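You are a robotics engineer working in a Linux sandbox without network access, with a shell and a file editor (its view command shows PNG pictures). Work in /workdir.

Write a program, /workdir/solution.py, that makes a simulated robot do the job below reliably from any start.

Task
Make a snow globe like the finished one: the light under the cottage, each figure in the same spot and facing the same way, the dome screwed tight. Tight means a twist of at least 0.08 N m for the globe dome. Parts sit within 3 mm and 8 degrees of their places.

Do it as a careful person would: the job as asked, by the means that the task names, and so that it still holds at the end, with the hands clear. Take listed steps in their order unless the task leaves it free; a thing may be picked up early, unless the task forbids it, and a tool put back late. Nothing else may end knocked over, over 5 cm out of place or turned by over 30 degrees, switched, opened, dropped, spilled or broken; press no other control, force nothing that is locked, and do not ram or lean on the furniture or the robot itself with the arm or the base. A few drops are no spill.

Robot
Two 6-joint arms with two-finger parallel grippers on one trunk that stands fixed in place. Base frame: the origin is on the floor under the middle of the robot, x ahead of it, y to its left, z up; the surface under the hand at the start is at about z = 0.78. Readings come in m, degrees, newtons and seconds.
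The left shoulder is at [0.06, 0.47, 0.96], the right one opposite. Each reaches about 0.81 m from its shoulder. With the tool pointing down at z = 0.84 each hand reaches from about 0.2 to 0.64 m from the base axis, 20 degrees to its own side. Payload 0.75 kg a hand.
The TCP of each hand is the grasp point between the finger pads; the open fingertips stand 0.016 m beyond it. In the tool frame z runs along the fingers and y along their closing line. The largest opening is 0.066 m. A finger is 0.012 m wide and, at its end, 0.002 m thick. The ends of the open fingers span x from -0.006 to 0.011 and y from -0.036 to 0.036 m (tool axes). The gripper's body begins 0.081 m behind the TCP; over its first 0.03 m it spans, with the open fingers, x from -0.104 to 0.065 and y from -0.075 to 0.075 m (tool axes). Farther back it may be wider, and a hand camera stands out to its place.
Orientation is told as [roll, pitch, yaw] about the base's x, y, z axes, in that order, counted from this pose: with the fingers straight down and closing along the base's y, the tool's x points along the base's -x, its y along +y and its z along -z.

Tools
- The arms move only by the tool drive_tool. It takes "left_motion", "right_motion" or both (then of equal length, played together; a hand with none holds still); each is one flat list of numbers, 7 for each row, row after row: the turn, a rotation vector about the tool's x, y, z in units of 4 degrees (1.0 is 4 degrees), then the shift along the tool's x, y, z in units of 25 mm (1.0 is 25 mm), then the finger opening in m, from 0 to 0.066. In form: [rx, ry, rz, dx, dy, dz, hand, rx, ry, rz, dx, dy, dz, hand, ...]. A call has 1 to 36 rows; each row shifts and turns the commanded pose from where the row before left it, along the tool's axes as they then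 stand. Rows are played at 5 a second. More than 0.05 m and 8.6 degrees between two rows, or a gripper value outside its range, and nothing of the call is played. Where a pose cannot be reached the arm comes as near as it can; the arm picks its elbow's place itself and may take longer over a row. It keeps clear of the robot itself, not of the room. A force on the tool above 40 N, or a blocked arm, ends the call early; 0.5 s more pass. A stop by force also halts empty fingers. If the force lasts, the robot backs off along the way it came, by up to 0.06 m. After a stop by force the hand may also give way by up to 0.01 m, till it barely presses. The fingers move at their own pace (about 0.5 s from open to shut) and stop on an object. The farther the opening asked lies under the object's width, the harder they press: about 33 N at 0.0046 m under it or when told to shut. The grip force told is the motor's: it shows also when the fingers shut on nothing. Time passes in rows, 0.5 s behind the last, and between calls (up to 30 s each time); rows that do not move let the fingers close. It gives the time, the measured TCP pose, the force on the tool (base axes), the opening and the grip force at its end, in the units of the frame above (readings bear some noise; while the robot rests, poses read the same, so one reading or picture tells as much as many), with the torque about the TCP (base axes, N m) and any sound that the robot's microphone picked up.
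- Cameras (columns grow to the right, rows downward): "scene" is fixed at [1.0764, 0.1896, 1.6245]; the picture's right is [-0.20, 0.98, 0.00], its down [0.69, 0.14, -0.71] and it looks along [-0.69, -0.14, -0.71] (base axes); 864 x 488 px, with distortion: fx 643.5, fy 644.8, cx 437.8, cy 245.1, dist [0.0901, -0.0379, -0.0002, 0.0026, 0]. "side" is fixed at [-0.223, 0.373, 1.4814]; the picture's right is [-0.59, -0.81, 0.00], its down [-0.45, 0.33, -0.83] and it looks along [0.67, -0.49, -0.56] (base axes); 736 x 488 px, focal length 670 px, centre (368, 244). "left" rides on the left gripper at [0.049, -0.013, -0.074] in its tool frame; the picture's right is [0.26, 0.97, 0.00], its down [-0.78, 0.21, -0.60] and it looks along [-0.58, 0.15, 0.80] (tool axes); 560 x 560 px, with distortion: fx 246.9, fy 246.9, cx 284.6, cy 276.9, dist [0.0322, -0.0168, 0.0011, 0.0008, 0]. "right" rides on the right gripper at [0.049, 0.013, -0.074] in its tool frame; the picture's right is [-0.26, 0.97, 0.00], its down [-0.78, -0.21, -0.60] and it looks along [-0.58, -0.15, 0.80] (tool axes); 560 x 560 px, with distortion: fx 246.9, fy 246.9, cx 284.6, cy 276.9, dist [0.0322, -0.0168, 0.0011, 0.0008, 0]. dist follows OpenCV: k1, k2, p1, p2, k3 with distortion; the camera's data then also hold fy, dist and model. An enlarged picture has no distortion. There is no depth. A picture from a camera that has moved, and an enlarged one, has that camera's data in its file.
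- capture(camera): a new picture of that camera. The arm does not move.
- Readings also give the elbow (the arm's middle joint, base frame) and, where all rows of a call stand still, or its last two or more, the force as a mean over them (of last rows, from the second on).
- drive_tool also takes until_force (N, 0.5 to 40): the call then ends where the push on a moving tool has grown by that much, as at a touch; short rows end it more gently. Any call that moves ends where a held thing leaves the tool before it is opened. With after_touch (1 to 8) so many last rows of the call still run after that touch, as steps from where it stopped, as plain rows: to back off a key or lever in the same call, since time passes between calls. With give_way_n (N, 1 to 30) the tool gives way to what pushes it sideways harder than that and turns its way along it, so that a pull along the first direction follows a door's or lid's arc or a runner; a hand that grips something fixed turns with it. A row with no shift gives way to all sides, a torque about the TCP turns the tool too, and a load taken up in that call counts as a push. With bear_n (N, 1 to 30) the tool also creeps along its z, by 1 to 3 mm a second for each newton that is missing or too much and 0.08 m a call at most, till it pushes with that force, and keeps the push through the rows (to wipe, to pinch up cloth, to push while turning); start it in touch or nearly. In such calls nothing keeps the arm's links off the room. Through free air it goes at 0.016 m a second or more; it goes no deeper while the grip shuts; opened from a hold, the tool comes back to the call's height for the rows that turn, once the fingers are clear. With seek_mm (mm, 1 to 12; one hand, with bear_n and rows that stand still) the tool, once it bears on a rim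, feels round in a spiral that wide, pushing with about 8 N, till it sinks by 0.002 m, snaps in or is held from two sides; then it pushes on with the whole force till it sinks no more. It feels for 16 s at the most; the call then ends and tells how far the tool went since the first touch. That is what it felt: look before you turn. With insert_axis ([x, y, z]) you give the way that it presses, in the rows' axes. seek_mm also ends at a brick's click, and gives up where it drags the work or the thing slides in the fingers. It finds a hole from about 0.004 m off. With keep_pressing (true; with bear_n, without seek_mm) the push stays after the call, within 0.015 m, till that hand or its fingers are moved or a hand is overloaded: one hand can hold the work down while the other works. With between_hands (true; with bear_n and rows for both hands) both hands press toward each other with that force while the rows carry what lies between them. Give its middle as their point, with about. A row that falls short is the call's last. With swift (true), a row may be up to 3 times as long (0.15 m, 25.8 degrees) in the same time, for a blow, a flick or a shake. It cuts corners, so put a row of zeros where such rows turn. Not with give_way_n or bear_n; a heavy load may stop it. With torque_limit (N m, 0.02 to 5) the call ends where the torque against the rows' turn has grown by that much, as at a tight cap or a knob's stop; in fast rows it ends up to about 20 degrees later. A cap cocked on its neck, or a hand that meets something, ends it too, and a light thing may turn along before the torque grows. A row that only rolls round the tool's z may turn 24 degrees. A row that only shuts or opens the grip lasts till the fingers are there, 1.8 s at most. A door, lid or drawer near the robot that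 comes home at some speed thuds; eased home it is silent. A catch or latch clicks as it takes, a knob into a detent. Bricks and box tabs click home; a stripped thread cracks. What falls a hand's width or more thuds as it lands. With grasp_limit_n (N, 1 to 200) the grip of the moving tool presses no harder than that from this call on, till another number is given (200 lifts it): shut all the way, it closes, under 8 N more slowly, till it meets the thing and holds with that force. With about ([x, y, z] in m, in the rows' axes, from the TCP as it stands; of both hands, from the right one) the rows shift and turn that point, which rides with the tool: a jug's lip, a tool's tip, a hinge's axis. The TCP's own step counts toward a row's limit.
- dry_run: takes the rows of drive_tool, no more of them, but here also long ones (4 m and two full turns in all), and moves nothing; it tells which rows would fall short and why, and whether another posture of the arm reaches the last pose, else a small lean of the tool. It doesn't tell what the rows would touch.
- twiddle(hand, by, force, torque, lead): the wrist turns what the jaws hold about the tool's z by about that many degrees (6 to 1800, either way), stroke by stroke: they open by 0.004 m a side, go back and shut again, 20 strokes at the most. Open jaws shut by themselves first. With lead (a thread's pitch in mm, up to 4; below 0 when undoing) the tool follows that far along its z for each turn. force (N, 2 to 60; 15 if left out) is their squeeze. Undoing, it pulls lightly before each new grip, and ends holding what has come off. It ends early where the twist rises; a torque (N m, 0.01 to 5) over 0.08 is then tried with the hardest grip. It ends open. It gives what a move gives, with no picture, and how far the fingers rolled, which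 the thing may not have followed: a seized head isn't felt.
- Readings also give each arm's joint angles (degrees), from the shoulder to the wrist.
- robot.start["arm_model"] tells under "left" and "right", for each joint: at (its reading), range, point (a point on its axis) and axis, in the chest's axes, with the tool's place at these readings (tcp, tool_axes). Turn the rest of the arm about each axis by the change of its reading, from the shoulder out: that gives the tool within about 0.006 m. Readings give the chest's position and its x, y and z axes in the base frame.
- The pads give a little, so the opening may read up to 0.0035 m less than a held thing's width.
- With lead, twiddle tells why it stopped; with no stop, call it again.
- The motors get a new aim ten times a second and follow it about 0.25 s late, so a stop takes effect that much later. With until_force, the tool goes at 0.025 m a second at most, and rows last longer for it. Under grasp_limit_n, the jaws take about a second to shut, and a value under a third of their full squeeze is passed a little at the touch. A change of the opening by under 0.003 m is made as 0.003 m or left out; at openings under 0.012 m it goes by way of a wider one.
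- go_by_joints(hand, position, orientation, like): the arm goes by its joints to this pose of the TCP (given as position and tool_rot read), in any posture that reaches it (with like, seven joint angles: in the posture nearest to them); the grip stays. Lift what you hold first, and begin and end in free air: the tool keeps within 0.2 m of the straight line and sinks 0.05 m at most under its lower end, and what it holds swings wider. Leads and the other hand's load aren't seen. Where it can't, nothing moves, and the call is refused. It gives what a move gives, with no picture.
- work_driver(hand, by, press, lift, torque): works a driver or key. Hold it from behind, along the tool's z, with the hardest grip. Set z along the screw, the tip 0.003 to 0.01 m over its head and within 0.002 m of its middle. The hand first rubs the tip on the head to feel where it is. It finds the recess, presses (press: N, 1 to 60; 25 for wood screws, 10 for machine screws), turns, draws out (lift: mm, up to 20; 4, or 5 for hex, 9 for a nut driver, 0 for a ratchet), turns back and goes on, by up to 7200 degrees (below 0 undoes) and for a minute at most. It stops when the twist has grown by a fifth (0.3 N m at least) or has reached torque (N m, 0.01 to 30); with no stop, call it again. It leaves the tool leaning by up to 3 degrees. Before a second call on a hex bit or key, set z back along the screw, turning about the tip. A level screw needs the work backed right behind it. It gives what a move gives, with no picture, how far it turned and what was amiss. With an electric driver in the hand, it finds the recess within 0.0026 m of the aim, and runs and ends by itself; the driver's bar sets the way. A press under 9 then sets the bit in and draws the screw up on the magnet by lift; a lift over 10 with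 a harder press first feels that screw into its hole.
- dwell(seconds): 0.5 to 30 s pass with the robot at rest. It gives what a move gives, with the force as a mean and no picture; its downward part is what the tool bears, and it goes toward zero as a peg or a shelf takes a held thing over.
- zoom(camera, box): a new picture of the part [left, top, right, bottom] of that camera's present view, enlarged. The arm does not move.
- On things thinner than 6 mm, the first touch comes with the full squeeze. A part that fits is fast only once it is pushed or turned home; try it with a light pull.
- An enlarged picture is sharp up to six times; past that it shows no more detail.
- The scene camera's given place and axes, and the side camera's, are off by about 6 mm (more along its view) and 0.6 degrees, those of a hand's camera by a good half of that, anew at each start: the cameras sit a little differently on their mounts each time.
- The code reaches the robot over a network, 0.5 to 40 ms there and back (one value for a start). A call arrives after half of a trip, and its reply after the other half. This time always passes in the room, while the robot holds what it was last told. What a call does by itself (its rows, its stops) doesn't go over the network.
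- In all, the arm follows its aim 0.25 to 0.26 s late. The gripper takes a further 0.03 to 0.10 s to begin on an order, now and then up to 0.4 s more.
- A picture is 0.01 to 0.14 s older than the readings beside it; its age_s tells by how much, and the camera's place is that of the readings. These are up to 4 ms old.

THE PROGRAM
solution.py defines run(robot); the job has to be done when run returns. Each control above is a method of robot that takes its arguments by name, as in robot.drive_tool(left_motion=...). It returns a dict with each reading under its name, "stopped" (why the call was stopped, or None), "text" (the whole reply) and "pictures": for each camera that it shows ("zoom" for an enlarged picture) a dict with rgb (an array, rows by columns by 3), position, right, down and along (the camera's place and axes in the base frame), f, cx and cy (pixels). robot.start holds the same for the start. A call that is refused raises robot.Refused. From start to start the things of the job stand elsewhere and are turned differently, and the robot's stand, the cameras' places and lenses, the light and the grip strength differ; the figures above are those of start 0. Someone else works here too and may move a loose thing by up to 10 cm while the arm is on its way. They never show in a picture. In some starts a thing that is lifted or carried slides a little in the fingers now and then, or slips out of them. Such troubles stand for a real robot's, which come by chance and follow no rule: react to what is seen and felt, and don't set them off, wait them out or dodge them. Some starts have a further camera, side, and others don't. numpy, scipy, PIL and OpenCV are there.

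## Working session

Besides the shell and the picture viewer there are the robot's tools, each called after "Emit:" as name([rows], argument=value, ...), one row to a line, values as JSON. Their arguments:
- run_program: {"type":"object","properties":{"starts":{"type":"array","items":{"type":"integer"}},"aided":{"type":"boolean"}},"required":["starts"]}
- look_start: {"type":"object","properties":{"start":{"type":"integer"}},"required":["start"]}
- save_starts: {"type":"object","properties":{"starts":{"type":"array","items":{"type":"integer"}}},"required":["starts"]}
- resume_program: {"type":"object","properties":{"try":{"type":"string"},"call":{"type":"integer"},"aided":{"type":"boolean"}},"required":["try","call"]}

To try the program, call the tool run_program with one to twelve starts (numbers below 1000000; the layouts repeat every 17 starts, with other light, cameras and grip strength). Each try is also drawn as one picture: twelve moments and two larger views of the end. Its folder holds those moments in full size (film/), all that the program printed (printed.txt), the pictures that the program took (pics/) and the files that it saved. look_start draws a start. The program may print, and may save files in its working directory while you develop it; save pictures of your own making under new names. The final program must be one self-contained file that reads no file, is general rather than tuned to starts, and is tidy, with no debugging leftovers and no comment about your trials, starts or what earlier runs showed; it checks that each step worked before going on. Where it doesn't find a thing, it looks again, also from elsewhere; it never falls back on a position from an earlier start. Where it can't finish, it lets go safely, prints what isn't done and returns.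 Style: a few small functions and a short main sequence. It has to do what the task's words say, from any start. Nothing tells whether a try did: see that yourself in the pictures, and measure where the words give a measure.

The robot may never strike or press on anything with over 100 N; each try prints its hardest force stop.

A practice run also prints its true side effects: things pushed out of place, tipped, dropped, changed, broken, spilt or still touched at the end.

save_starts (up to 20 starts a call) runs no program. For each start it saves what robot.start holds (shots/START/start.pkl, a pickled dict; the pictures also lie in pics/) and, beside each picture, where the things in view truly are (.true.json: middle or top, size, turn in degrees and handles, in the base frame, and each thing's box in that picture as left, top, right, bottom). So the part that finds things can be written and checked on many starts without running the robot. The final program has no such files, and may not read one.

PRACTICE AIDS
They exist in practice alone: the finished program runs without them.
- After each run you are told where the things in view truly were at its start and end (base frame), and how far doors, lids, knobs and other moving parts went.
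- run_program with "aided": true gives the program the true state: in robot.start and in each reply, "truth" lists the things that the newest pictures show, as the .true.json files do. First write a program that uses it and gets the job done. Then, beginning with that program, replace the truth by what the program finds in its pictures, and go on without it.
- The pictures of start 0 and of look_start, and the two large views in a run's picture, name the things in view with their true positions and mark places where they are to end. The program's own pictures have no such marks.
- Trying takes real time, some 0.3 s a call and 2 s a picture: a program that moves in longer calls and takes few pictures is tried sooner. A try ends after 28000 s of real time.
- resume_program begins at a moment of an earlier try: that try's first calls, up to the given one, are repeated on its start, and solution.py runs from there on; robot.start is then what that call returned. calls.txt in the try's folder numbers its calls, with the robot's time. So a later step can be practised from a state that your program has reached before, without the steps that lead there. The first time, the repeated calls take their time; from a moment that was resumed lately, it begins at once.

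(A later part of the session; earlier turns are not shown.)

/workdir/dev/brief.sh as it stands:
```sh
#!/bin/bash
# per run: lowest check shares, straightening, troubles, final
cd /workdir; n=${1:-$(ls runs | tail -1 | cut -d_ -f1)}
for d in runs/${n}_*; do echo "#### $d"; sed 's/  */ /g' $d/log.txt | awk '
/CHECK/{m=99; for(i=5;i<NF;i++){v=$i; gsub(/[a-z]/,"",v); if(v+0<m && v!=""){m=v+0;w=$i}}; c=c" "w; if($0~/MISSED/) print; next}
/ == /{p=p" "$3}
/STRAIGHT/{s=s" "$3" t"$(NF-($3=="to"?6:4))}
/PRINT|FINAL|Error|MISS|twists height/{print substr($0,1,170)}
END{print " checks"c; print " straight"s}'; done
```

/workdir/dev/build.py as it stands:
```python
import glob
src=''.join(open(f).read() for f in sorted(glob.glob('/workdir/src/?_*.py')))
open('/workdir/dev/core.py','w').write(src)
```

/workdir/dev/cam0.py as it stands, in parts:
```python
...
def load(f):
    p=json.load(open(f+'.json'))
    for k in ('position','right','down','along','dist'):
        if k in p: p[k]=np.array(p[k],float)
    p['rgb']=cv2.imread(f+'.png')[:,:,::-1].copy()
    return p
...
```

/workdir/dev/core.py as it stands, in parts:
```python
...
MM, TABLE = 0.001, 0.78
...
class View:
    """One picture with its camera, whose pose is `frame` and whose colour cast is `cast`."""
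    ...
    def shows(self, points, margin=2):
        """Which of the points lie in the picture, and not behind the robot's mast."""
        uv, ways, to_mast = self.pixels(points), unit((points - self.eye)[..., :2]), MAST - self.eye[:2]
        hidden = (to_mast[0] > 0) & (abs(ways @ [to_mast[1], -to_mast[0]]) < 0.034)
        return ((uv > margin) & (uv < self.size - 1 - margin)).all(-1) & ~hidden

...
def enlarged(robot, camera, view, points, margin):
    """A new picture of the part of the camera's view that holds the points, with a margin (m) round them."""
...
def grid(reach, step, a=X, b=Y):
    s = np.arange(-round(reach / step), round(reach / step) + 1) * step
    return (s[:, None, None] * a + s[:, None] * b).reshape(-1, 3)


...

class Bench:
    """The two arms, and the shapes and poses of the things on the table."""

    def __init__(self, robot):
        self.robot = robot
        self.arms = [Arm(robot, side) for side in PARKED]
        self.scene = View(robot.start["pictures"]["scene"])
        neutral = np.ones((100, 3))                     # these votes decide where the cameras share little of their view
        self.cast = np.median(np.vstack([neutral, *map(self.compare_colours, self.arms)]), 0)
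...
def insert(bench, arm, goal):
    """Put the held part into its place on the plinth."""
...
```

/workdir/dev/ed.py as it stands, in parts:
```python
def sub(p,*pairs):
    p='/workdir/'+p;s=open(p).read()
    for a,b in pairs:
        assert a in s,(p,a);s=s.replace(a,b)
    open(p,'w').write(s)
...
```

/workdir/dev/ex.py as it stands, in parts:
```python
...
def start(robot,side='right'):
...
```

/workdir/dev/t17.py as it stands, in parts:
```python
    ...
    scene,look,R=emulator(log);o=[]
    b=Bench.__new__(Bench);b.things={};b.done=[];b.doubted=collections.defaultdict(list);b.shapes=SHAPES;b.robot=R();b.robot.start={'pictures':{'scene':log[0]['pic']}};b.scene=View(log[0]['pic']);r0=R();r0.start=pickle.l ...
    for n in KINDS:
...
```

```bash
cd /workdir/dev && python3 - <<'E'
import glob,pickle
from core import *
o=[]
core_=np.array([0.41,-0.1,TABLE])+grid(0.32,0.01,X/2,Y)
for f in glob.glob('../shots/*/start.pkl'):
    p=pickle.load(open(f,'rb'))['pictures']
    o.append([int(f.split('/')[2])]+[View(p[c]).shows(core_).mean().round(3) if c in p else -1 for c in('scene','side')])
o=np.array(o);print(o[np.argsort(o[:,1])[:8]].tolist());print(o[np.argsort(o[:,2])[:8]].tolist(),(o[:,2]<0).sum())
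p=pickle.load(open('../shots/3056/start.pkl','rb'))['pictures']['side'];print({k:v for k,v in p.items() if k!='rgb'})
E
grep -n '"scene"' core.py
```

```text
[[3056.0, 0.761, 1.0], [3068.0, 0.928, 1.0], [3079.0, 0.964, 0.989], [3053.0, 0.976, 1.0], [3062.0, 0.976, 1.0], [3002.0, 0.979, 1.0], [10.0, 0.98, 1.0], [3011.0, 0.981, 0.976]]
[[2014.0, 1.0, 0.809], [50.0, 1.0, 0.935], [19.0, 1.0, 0.946], [2009.0, 0.998, 0.969], [3039.0, 1.0, 0.975], [3011.0, 0.981, 0.976], [54321.0, 1.0, 0.979], [2004.0, 1.0, 0.982]] 0
{'position': array([1.119 , 0.2485, 1.4239]), 'right': array([-0.2725,  0.9622,  0.    ]), 'down': array([ 0.508 ,  0.1439, -0.8492]), 'along': array([-0.8171, -0.2314, -0.528 ]), 'f': 659.6, 'cx': 368.0, 'cy': 244.0, 'age_s': 0.043}
810:        self.scene = View(robot.start["pictures"]["scene"])
825:        return View(enlarged(self.robot, "scene", self.scene, points, margin), self.cast)
1004:    zoom = lambda points, margin: enlarged(bench.robot, "scene", bench.scene, points, margin)
1019:    view = View(bench.robot.capture(camera="scene")["pictures"]["scene"], bench.cast)
```

```bash
cd /workdir/dev && cat > /tmp/e.py <<'E'
from ed import *
sub('src/f_bench.py',('''class Bench:''','''def fixed_camera(pictures):
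    """The camera to watch the scene with: the side camera only if there is one that shows much more of the table's middle."""
    shown = lambda camera: View(pictures[camera]).shows([0.41, -0.1, TABLE] + grid(0.32, 0.01, X / 2, Y)).mean()
    return "side" if "side" in pictures and shown("side") > shown("scene") + 0.1 else "scene"


class Bench:'''),
('''        self.scene = View(robot.start["pictures"]["scene"])
''','''        self.camera = fixed_camera(robot.start["pictures"])
        self.scene = View(robot.start["pictures"][self.camera])
'''),
('enlarged(self.robot, "scene",','enlarged(self.robot, self.camera,'),
('enlarged(bench.robot, "scene",','enlarged(bench.robot, bench.camera,'),
('capture(camera="scene")["pictures"]["scene"]','capture(camera=bench.camera)["pictures"][bench.camera]'))
E
PYTHONPATH=.:$PYTHONPATH python3 /tmp/e.py && python3 build.py && sed -i "s/b.things={};b.done=\[\];/b.things={};b.camera='scene';b.done=[];/" t17.py && python3 t64.py | head -6 && cat > ../solution.py <<'E'
import sys
sys.path.insert(0,'/workdir/dev')
import harness,core
from core import *
core.fixed_camera=lambda p:min(('scene','side'),key=lambda c:View(p[c]).shows([0.41,-0.1,TABLE]+grid(0.32,0.01,X/2,Y)).mean())
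run=harness.run
E
```

```text
152 starts
nL      [   0.   4023.35 5928.   7398.75 8134.  ] min at 331 max at 19
nR      [ 4754.    6187.75  8006.   10008.65 10326.  ] min at 19 max at 2004
n       [ 7224.  10949.3 13866.5 16351.9 17214. ] min at 3068 max at 3043
sceneR  [-0.05 -0.03  0.01  0.04  0.09] min at 110 max at 3036
sceneB  [-0.05 -0.03 -0.01  0.02  0.03] min at 3036 max at 330
```

Emit:
run_program(starts=[3056,2014], aided=true)

```text
start 3056: the program ran to its end; ended at 1065 s after 664 calls; force stops 0; side effects: none; picture: runs/095_start3056/film.png
truly, at the start (base frame, m): globe plinth middle [0.426, -0.14, 0.798], turned -96.0 degrees; button light middle [0.461, 0.07, 0.792], turned 81.0 degrees; toy cottage middle [0.327, 0.154, 0.816], turned -50.0 degrees; tall fir middle [0.297, -0.098, 0.818], turned 131.0 degrees; small fir middle [0.5, 0.086, 0.807], turned -79.0 degrees; toy deer middle [0.3, 0.071, 0.81], turned -91.0 degrees; toy lantern middle [0.372, 0.125, 0.819], turned -91.0 degrees; globe dome middle [0.352, -0.317, 0.85], turned 123.0 degrees; figure board middle [0.335, 0.071, 0.788], turned -91.0 degrees; clear wrapper middle [0.587, -0.028, 0.785], its own corners [[0.553, -0.024, 0.78], [0.561, -0.049, 0.78], [0.62, -0.025, 0.78], [0.615, -0.011, 0.781]], 72% lying open; paste spatula middle [0.676, -0.106, 0.787], turned -147.0 degrees; fox card middle [0.579, 0.277, 0.781], turned -48.0 degrees; fine paintbrush middle [0.65, -0.05, 0.783], turned 23.0 degrees; small sorting dish middle [0.625, -0.29, 0.793], turned -90.0 degrees; frosted paper sprig middle [0.604, 0.301, 0.78], turned 45.0 degrees; paper hat cutout middle [0.576, 0.378, 0.781], turned 101.0 degrees
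truly, at the end (base frame, m): globe plinth middle [0.428, -0.14, 0.798], turned -95.0 degrees; button light middle [0.45, -0.141, 0.817], turned 13.0 degrees; toy cottage middle [0.451, -0.142, 0.832], turned -95.0 degrees; tall fir middle [0.44, -0.105, 0.844], turned 100.0 degrees; small fir middle [0.433, -0.176, 0.833], turned -115.0 degrees; toy deer middle [0.402, -0.124, 0.83], turned -95.0 degrees; toy lantern middle [0.397, -0.159, 0.839], turned -150.0 degrees; globe dome middle [0.428, -0.14, 0.876], turned 70.0 degrees; finished snow globe middle [0.367, -0.493, 0.863], turned -85.0 degrees; soft dusting brush middle [0.524, -0.41, 0.785], turned -87.0 degrees; flat paintbrush middle [0.559, -0.4, 0.785], turned -82.0 degrees; foam tape roll middle [0.599, 0.459, 0.785], turned -90.0 degrees; greeting card middle [0.58, 0.63, 0.78], turned -84.0 degrees; paper hat cutout middle [0.576, 0.378, 0.781], turned 101.0 degrees; plywood sledge shape middle [0.611, 0.392, 0.783], turned 70.0 degrees; paper poinsettia middle [0.614, 0.395, 0.78], turned 63.0 degrees
Trying again: the cottage is not where it was
The snow globe is finished.

start 2014: the program ran to its end; ended at 999 s after 627 calls; force stops 0; side effects: none; picture: runs/095_start2014/film.png
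truly, at the start (base frame, m): globe plinth middle [0.491, -0.079, 0.798], turned -86.0 degrees; button light middle [0.364, 0.091, 0.792], turned -138.0 degrees; toy cottage middle [0.511, 0.065, 0.816], turned 50.0 degrees; tall fir middle [0.615, 0.081, 0.818], turned 163.0 degrees; small fir middle [0.435, -0.216, 0.807], turned -156.0 degrees; toy deer middle [0.421, 0.117, 0.81], turned -91.0 degrees; toy lantern middle [0.492, 0.172, 0.819], turned -91.0 degrees; globe dome middle [0.528, -0.245, 0.85], turned 177.0 degrees; figure board middle [0.456, 0.118, 0.788], turned -91.0 degrees; clear wrapper middle [0.687, 0.022, 0.785], its own corners [[0.653, 0.026, 0.78], [0.661, 0.002, 0.78], [0.72, 0.025, 0.78], [0.715, 0.039, 0.781]], 72% lying open
truly, at the end (base frame, m): globe plinth middle [0.506, -0.104, 0.798], turned -83.0 degrees; button light middle [0.528, -0.101, 0.817], turned 172.0 degrees; toy cottage middle [0.528, -0.101, 0.832], turned -83.0 degrees; tall fir middle [0.51, -0.068, 0.844], turned 147.0 degrees; small fir middle [0.519, -0.139, 0.833], turned -98.0 degrees; toy deer middle [0.477, -0.095, 0.83], turned -82.0 degrees; toy lantern middle [0.479, -0.13, 0.839], turned -171.0 degrees; globe dome middle [0.506, -0.104, 0.876], turned 78.0 degrees; finished snow globe middle [0.45, -0.431, 0.863], turned -71.0 degrees; soft dusting brush middle [0.624, -0.36, 0.785], turned -87.0 degrees
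Trying again: the light is not where it was
The snow globe is finished.
```

```bash
cd /workdir && cp dev/core.py solution.py; dev/brief.sh | cut -c1-200
```

```text
#### runs/095_start2014
 71 PRINT Trying again: the light is not where it was
 85 SURVEY v18 lig MISS48 | lig 78 0.390,-0.021,0
 120 SURVEY v23 lan 83 0.501,0.161,6 | lig MISS45 | lig 78 0.390,-0.020,0
 574 SURVEY v81 lan MISS26 | lan 71 0.410,-0.006,0
 989 twists height 1.2
 994 PRINT The snow globe is finished.
 994 FINAL lig ok cot ok tal ok sma ok dee ok lan ok dom ok plinth [0.506, -0.104] -83.0
 checks lig45 lig46 lig45 lig0 lig0 lig0 lig0 lig0 lig0 lig0
 straight from t2 to t1
#### runs/095_start3056
 33 SURVEY v11 sam 52 0.374,-0.501,1 y-4 | pli 52 0.427,-0.147,1 y-96 | dom 71 0.356,-0.324,1 | boa 56 0.333,0.038,1 y90 | cot 98 0.344,0.147,0 y-50 | tal MISS41 | sma 85
 68 SURVEY v16 tal MISS41 | lan 82 0.357,0.115,16 | tal 93 0.284,-0.094,0
 152 SURVEY v28 tal MISS41 | lan 83 0.357,0.115,16 | tal 94 0.284,-0.094,0
 181 SURVEY v33 tal MISS41 | tal 94 0.284,-0.119,0
 194 PRINT Trying again: the cottage is not where it was
 209 SURVEY v38 cot 81 0.344,0.147,0 y-50 | tal MISS40 | tal 90 0.284,-0.119,0
 240 SURVEY v44 tal MISS41 | lan 80 0.357,0.115,16 | tal 79 0.283,-0.120,0
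 343 SURVEY v56 cot MISS34 | tal MISS41 | cot 82 0.322,-0.010,16 y44 | tal 93 0.289,-0.116,0
 436 SURVEY v70 pli 57 0.427,-0.148,1 y-97 | tal MISS40 | tal 93 0.288,-0.116,0
 512 SURVEY v82 tal MISS41 | tal 94 0.288,-0.116,0
 582 SURVEY v89 tal MISS40 | sma MISS28 | tal 93 0.286,-0.116,0 | sma 78 0.320,-0.012,16
 662 SURVEY v101 tal MISS40 | tal 93 0.286,-0.116,0
 747 SURVEY v113 tal MISS41 | tal 94 0.286,-0.116,0
 1054 twists height -0.1
 1061 PRINT The snow globe is finished.
 1061 FINAL lig ok cot ok tal ok sma ok dee ok lan ok dom ok plinth [0.428, -0.14] -95.0
 checks lig67 lig67 lig68 lig67 lig71 lig0 lig0 lig0 lig0 lig0 lig0 lig0
 straight from t1 to t1
```

```bash
cd /workdir && cmp dev/core.py solution.py && cp dev/core.py dev/sol_096.py && wc -l solution.py && cat dev/judge.py
```

```text
1470 solution.py
"""judge the end state of the last batch from the reply's true places (paste the 'at the end' lines on stdin)"""
import sys,re,numpy as np
S={'button light':(0,22,37),'toy cottage':(0,22,52.5),'tall fir':(-36,8,64.2),'small fir':(36,8,53.2),'toy deer':(-13.3,-28,50),'toy lantern':(22,-30,59.2),'globe dome':(0,0,95.5)}
for line in sys.stdin:
    th={m[0].strip():(np.array(eval(m[1]))*1e3,float(m[2])) for m in re.findall(r'([a-z ]+) middle (\[[^]]*\]), turned (-?[\d.]+)',line)}
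    if 'globe plinth' not in th: continue
    p,a=th['globe plinth'];c,s=np.cos(np.radians(a)),np.sin(np.radians(a));R=np.array([[c,-s,0],[s,c,0],[0,0,1]]);p[2]=780
    print(*[f"{n.split()[-2 if 'fir' in n else -1]} {np.linalg.norm(R.T@(th[n][0]-p)-v):.1f}"+(f"/{(th[n][1]-a+180)%360-180:.0f}deg" if n in('toy cottage','toy deer') else '') if n in th else n+' unseen' for n,v in S.items()],sep=' | ')
```

Emit:
run_program(starts=[335,336,3068,3025])

```text
start 335: the program ran to its end; ended at 942 s after 554 calls; force stops 1, the hardest at 40 N; side effects: none; picture: runs/096_start335/film.png
truly, at the start (base frame, m): globe plinth middle [0.46, -0.079, 0.798], turned 8.0 degrees; button light middle [0.303, 0.031, 0.808], turned -103.0 degrees; toy cottage middle [0.255, 0.011, 0.8], turned 74.0 degrees; tall fir middle [0.477, 0.057, 0.818], turned 110.0 degrees; small fir middle [0.269, -0.08, 0.807], turned -53.0 degrees; toy deer middle [0.323, 0.111, 0.81], turned -91.0 degrees; toy lantern middle [0.394, 0.165, 0.819], turned -91.0 degrees; globe dome middle [0.362, -0.251, 0.85], turned 10.0 degrees; figure board middle [0.358, 0.111, 0.788], turned -91.0 degrees; clear wrapper middle [0.587, 0.022, 0.785], its own corners [[0.553, 0.026, 0.78], [0.561, 0.001, 0.78], [0.62, 0.025, 0.78], [0.615, 0.039, 0.781]], 72% lying open; finished snow globe middle [0.407, -0.422, 0.863], turned -81.0 degrees; fox card middle [0.579, 0.327, 0.781], turned -48.0 degrees; fine paintbrush middle [0.65, 0.0, 0.783], turned 23.0 degrees; paste spatula middle [0.676, -0.056, 0.787], turned -147.0 degrees; soft dusting brush middle [0.524, -0.36, 0.785], turned -87.0 degrees; frosted paper sprig middle [0.604, 0.351, 0.78], turned 45.0 degrees
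truly, at the end (base frame, m): globe plinth middle [0.463, -0.089, 0.798], turned 5.0 degrees; button light middle [0.461, -0.068, 0.817], turned -88.0 degrees; toy cottage middle [0.461, -0.068, 0.832], turned 5.0 degrees; tall fir middle [0.426, -0.084, 0.844], turned 98.0 degrees; small fir middle [0.497, -0.078, 0.833], turned -69.0 degrees; toy deer middle [0.452, -0.118, 0.83], turned 5.0 degrees; toy lantern middle [0.487, -0.117, 0.839], turned -83.0 degrees; globe dome middle [0.463, -0.089, 0.876], turned 96.0 degrees; finished snow globe middle [0.407, -0.422, 0.863], turned -81.0 degrees; soft dusting brush middle [0.524, -0.36, 0.785], turned -87.0 degrees; paper hat cutout middle [0.576, 0.428, 0.781], turned 101.0 degrees; foam tape roll middle [0.599, 0.509, 0.785], turned -90.0 degrees; flat paintbrush middle [0.559, -0.35, 0.785], turned -82.0 degrees; plywood sledge shape middle [0.611, 0.442, 0.783], turned 70.0 degrees; paper poinsettia middle [0.614, 0.445, 0.78], turned 63.0 degrees; greeting card middle [0.58, 0.68, 0.78], turned -84.0 degrees
Trying again: the light cannot be brought to its place by either hand
Trying again: the light cannot be brought to its place by either hand
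Trying again: the right arm was stopped: stopped in row 6 (right hand): the force on the tool passed its limit at 40 N (the readings are from after the stop); the commanded pose is now the measured one
The snow globe is finished.

start 336: the program ran to its end; ended at 1287 s after 908 calls; force stops 0; side effects: none; picture: runs/096_start336/film.png
truly, at the start (base frame, m): globe plinth middle [0.426, -0.14, 0.798], turned -96.0 degrees; button light middle [0.461, 0.07, 0.792], turned 81.0 degrees; toy cottage middle [0.326, 0.154, 0.816], turned -50.0 degrees; tall fir middle [0.297, -0.098, 0.818], turned 131.0 degrees; small fir middle [0.499, 0.086, 0.807], turned -79.0 degrees; toy deer middle [0.3, 0.071, 0.81], turned -91.0 degrees; toy lantern middle [0.372, 0.125, 0.819], turned -91.0 degrees; globe dome middle [0.352, -0.317, 0.85], turned 123.0 degrees; figure board middle [0.335, 0.071, 0.788], turned -91.0 degrees; clear wrapper middle [0.587, -0.028, 0.785], its own corners [[0.553, -0.024, 0.78], [0.561, -0.048, 0.78], [0.62, -0.025, 0.78], [0.615, -0.011, 0.781]], 72% lying open; paste spatula middle [0.676, -0.106, 0.787], turned -147.0 degrees; fox card middle [0.579, 0.277, 0.781], turned -48.0 degrees; fine paintbrush middle [0.65, -0.05, 0.783], turned 23.0 degrees; small sorting dish middle [0.625, -0.29, 0.793], turned -90.0 degrees; frosted paper sprig middle [0.604, 0.301, 0.78], turned 45.0 degrees; soft dusting brush middle [0.524, -0.41, 0.785], turned -87.0 degrees
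truly, at the end (base frame, m): globe plinth middle [0.43, -0.139, 0.798], turned -97.0 degrees; button light middle [0.452, -0.142, 0.817], turned 160.0 degrees; toy cottage middle [0.452, -0.141, 0.832], turned -97.0 degrees; tall fir middle [0.297, -0.098, 0.818], turned 131.0 degrees; small fir middle [0.434, -0.176, 0.833], turned -25.0 degrees; toy deer middle [0.404, -0.122, 0.83], turned -96.0 degrees; toy lantern middle [0.387, 0.147, 0.82], turned -104.0 degrees; globe dome middle [0.352, -0.317, 0.85], turned 123.0 degrees; finished snow globe middle [0.367, -0.493, 0.863], turned -85.0 degrees; soft dusting brush middle [0.524, -0.41, 0.785], turned -87.0 degrees; foam tape roll middle [0.599, 0.46, 0.785], turned -90.0 degrees; flat paintbrush middle [0.559, -0.4, 0.785], turned -82.0 degrees; greeting card middle [0.58, 0.63, 0.78], turned -84.0 degrees; paper hat cutout middle [0.576, 0.378, 0.781], turned 101.0 degrees; plywood sledge shape middle [0.611, 0.392, 0.783], turned 70.0 degrees; paper poinsettia middle [0.614, 0.395, 0.78], turned 63.0 degrees
Trying again: the fingers did not close on the lantern
Trying again: the lantern cannot be brought to its place by either hand
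Trying again: the lantern or the plinth is nowhere to be seen
Trying again: the lantern cannot be brought to its place by either hand
Trying again: the lantern or the plinth is nowhere to be seen
Trying again: the lantern cannot be brought to its place by either hand
Trying again: the lantern or the plinth is nowhere to be seen
Trying again: the lantern cannot be brought to its place by either hand
Trying again: the lantern or the plinth is nowhere to be seen
Trying again: the lantern cannot be brought to its place by either hand
Trying again: the lantern or the plinth is nowhere to be seen
Trying again: the lantern cannot be brought to its place by either hand
Trying again: the lantern or the plinth is nowhere to be seen
Trying again: the lantern cannot be brought to its place by either hand
Trying again: the lantern or the plinth is nowhere to be seen
Trying again: the lantern cannot be brought to its place by either hand
Trying again: the lantern or the plinth is nowhere to be seen
Trying again: the lantern cannot be brought to its place by either hand
Trying again: the lantern or the plinth is nowhere to be seen
Trying again: the lantern cannot be brought to its place by either hand
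Trying again: the lantern or the plinth is nowhere to be seen
Trying again: the lantern cannot be brought to its place by either hand
Trying again: the lantern or the plinth is nowhere to be seen
Trying again: the lantern cannot be brought to its place by either hand
Not done: lantern, tall fir, dome, screwing

start 3068: the program ran to its end; ended at 892 s after 503 calls; force stops 0; side effects: none; picture: runs/096_start3068/film.png
truly, at the start (base frame, m): globe plinth middle [0.491, -0.079, 0.798], turned -86.0 degrees; button light middle [0.364, 0.091, 0.792], turned -138.0 degrees; toy cottage middle [0.511, 0.065, 0.816], turned 50.0 degrees; tall fir middle [0.615, 0.081, 0.818], turned 163.0 degrees; small fir middle [0.435, -0.216, 0.807], turned -156.0 degrees; toy deer middle [0.421, 0.117, 0.81], turned -91.0 degrees; toy lantern middle [0.492, 0.172, 0.819], turned -91.0 degrees; globe dome middle [0.528, -0.245, 0.85], turned 177.0 degrees; figure board middle [0.456, 0.118, 0.788], turned -91.0 degrees; finished snow globe middle [0.45, -0.431, 0.863], turned -71.0 degrees; greeting card middle [0.68, 0.68, 0.78], turned -84.0 degrees
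truly, at the end (base frame, m): globe plinth middle [0.495, -0.098, 0.798], turned -104.0 degrees; button light middle [0.516, -0.103, 0.817], turned -177.0 degrees; toy cottage middle [0.516, -0.103, 0.832], turned -104.0 degrees; tall fir middle [0.511, -0.065, 0.844], turned 121.0 degrees; small fir middle [0.494, -0.135, 0.833], turned -119.0 degrees; toy deer middle [0.471, -0.079, 0.83], turned -103.0 degrees; toy lantern middle [0.461, -0.113, 0.839], turned -101.0 degrees; globe dome middle [0.495, -0.098, 0.876], turned 63.0 degrees; finished snow globe middle [0.45, -0.431, 0.863], turned -71.0 degrees; soft dusting brush middle [0.624, -0.36, 0.785], turned -87.0 degrees
The snow globe is finished.

start 3025: the program ran to its end; ended at 1020 s after 602 calls; force stops 0; side effects: none; picture: runs/096_start3025/film.png
truly, at the start (base frame, m): globe plinth middle [0.337, -0.065, 0.798], turned 102.0 degrees; button light middle [0.409, 0.109, 0.792], turned -25.0 degrees; toy cottage middle [0.276, 0.155, 0.795], turned -171.0 degrees; tall fir middle [0.5, 0.067, 0.818], turned -114.0 degrees; small fir middle [0.263, 0.264, 0.807], turned 59.0 degrees; toy deer middle [0.325, 0.202, 0.81], turned -90.0 degrees; toy lantern middle [0.394, 0.258, 0.819], turned -90.0 degrees; globe dome middle [0.351, -0.227, 0.85], turned -96.0 degrees; figure board middle [0.36, 0.203, 0.788], turned -90.0 degrees; clear wrapper middle [0.587, 0.072, 0.785], its own corners [[0.553, 0.076, 0.78], [0.561, 0.052, 0.78], [0.62, 0.075, 0.78], [0.615, 0.089, 0.781]], 72% lying open; paste spatula middle [0.676, -0.006, 0.787], turned -147.0 degrees; fox card middle [0.579, 0.377, 0.781], turned -48.0 degrees
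truly, at the end (base frame, m): globe plinth middle [0.34, -0.062, 0.798], turned 94.0 degrees; button light middle [0.318, -0.065, 0.817], turned -174.0 degrees; toy cottage middle [0.318, -0.065, 0.832], turned 94.0 degrees; tall fir middle [0.335, -0.099, 0.844], turned -101.0 degrees; small fir middle [0.33, -0.027, 0.833], turned 126.0 degrees; toy deer middle [0.369, -0.074, 0.83], turned 94.0 degrees; toy lantern middle [0.368, -0.039, 0.839], turned -101.0 degrees; globe dome middle [0.34, -0.062, 0.876], turned -168.0 degrees; finished snow globe middle [0.344, -0.396, 0.863], turned -105.0 degrees; paper hat cutout middle [0.576, 0.478, 0.781], turned 101.0 degrees; foam tape roll middle [0.599, 0.56, 0.785], turned -90.0 degrees; plywood sledge shape middle [0.611, 0.492, 0.783], turned 70.0 degrees; paper poinsettia middle [0.614, 0.495, 0.78], turned 63.0 degrees; fox card middle [0.579, 0.377, 0.781], turned -48.0 degrees; paper baubles cutout middle [0.627, 0.457, 0.782], turned -131.0 degrees; soft dusting brush middle [0.524, -0.31, 0.785], turned -87.0 degrees
Trying again: the right arm was stopped: out of reach
The snow globe is finished.
```

View /workdir/runs/096_start336/film.png

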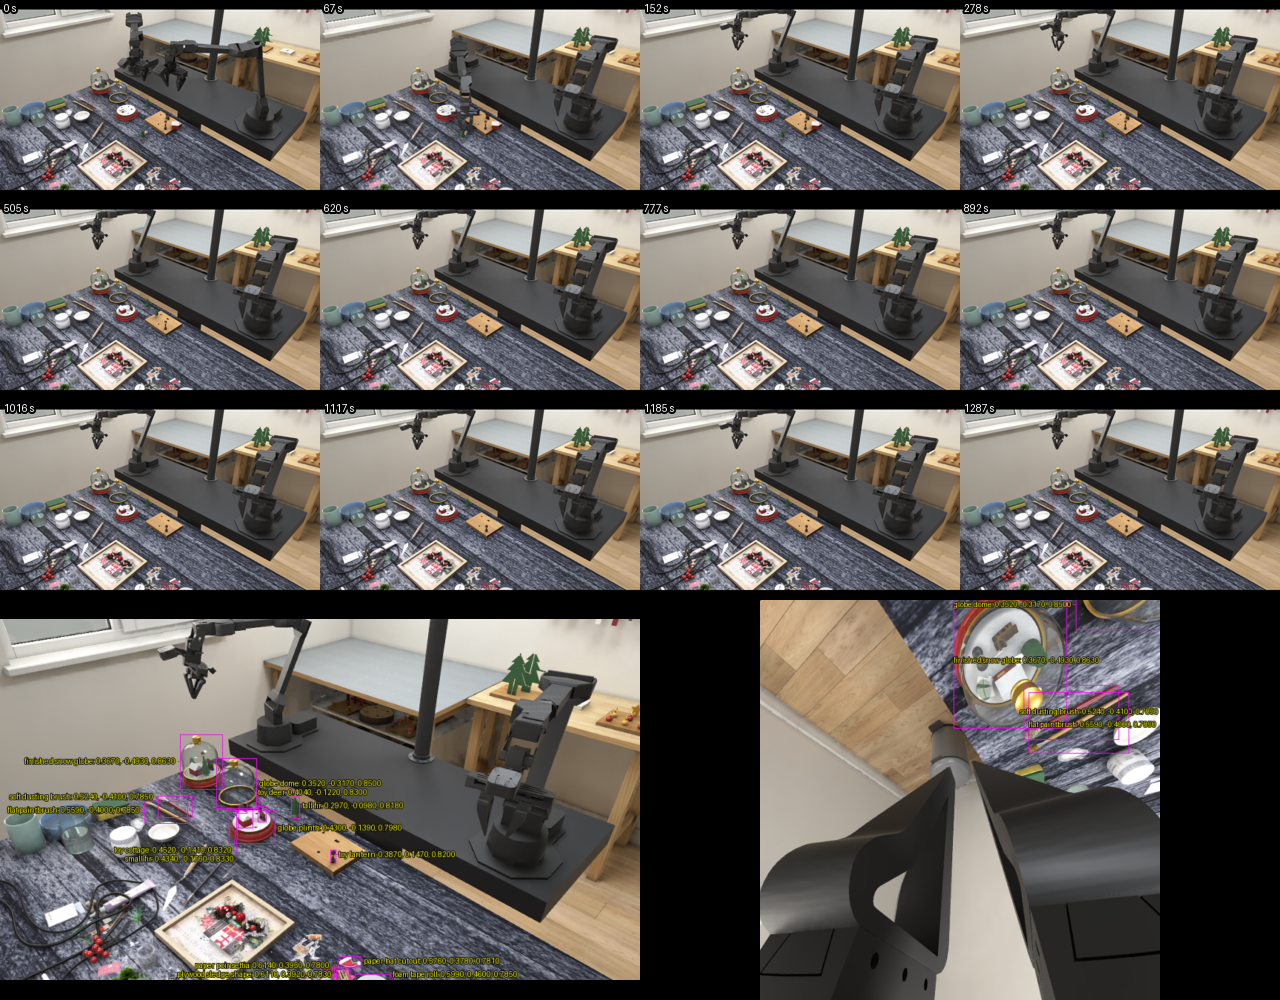

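```bash
cd /workdir && ls runs/096_start336 runs/096_start336/pics | head -150; wc -l dev/src/*
```

```text
runs/096_start336:
calls.txt
film
film.png
pics
printed.txt
solution.py

runs/096_start336/pics:
000_left.json
000_left.png
000_right.json
000_right.png
000_scene.json
000_scene.png
000_side.json
000_side.png
004_scene.json
004_scene.png
005_zoom.json
005_zoom.png
006_zoom.json
006_zoom.png
007_zoom.json
007_zoom.png
008_zoom.json
008_zoom.png
009_zoom.json
009_zoom.png
010_zoom.json
010_zoom.png
011_zoom.json
011_zoom.png
012_zoom.json
012_zoom.png
013_zoom.json
013_zoom.png
014_zoom.json
014_zoom.png
016_zoom.json
016_zoom.png
017_zoom.json
017_zoom.png
018_zoom.json
018_zoom.png
020_zoom.json
020_zoom.png
021_zoom.json
021_zoom.png
022_zoom.json
022_zoom.png
023_zoom.json
023_zoom.png
024_zoom.json
024_zoom.png
026_zoom.json
026_zoom.png
027_zoom.json
027_zoom.png
031_zoom.json
031_zoom.png
033_zoom.json
033_zoom.png
035_zoom.json
035_zoom.png
036_zoom.json
036_zoom.png
038_zoom.json
038_zoom.png
041_scene.json
041_scene.png
044_zoom.json
044_zoom.png
049_zoom.json
049_zoom.png
062_zoom.json
062_zoom.png
063_zoom.json
063_zoom.png
067_zoom.json
067_zoom.png
068_zoom.json
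068_zoom.png
071_zoom.json
071_zoom.png
072_zoom.json
072_zoom.png
079_zoom.json
079_zoom.png
080_zoom.json
080_zoom.png
082_zoom.json
082_zoom.png
083_zoom.json
083_zoom.png
089_zoom.json
089_zoom.png
093_scene.json
093_scene.png
094_zoom.json
094_zoom.png
098_zoom.json
098_zoom.png
100_zoom.json
100_zoom.png
102_zoom.json
102_zoom.png
103_zoom.json
103_zoom.png
104_zoom.json
104_zoom.png
107_scene.json
107_scene.png
108_zoom.json
108_zoom.png
111_zoom.json
111_zoom.png
113_zoom.json
113_zoom.png
118_zoom.json
118_zoom.png
126_zoom.json
126_zoom.png
136_scene.json
136_scene.png
137_zoom.json
137_zoom.png
139_zoom.json
139_zoom.png
141_zoom.json
141_zoom.png
146_zoom.json
146_zoom.png
157_zoom.json
157_zoom.png
158_zoom.json
158_zoom.png
161_zoom.json
161_zoom.png
162_zoom.json
162_zoom.png
165_zoom.json
165_zoom.png
166_zoom.json
166_zoom.png
169_zoom.json
169_zoom.png
170_zoom.json
170_zoom.png
172_zoom.jsonwc: 'dev/src/*': No such file or directory
```

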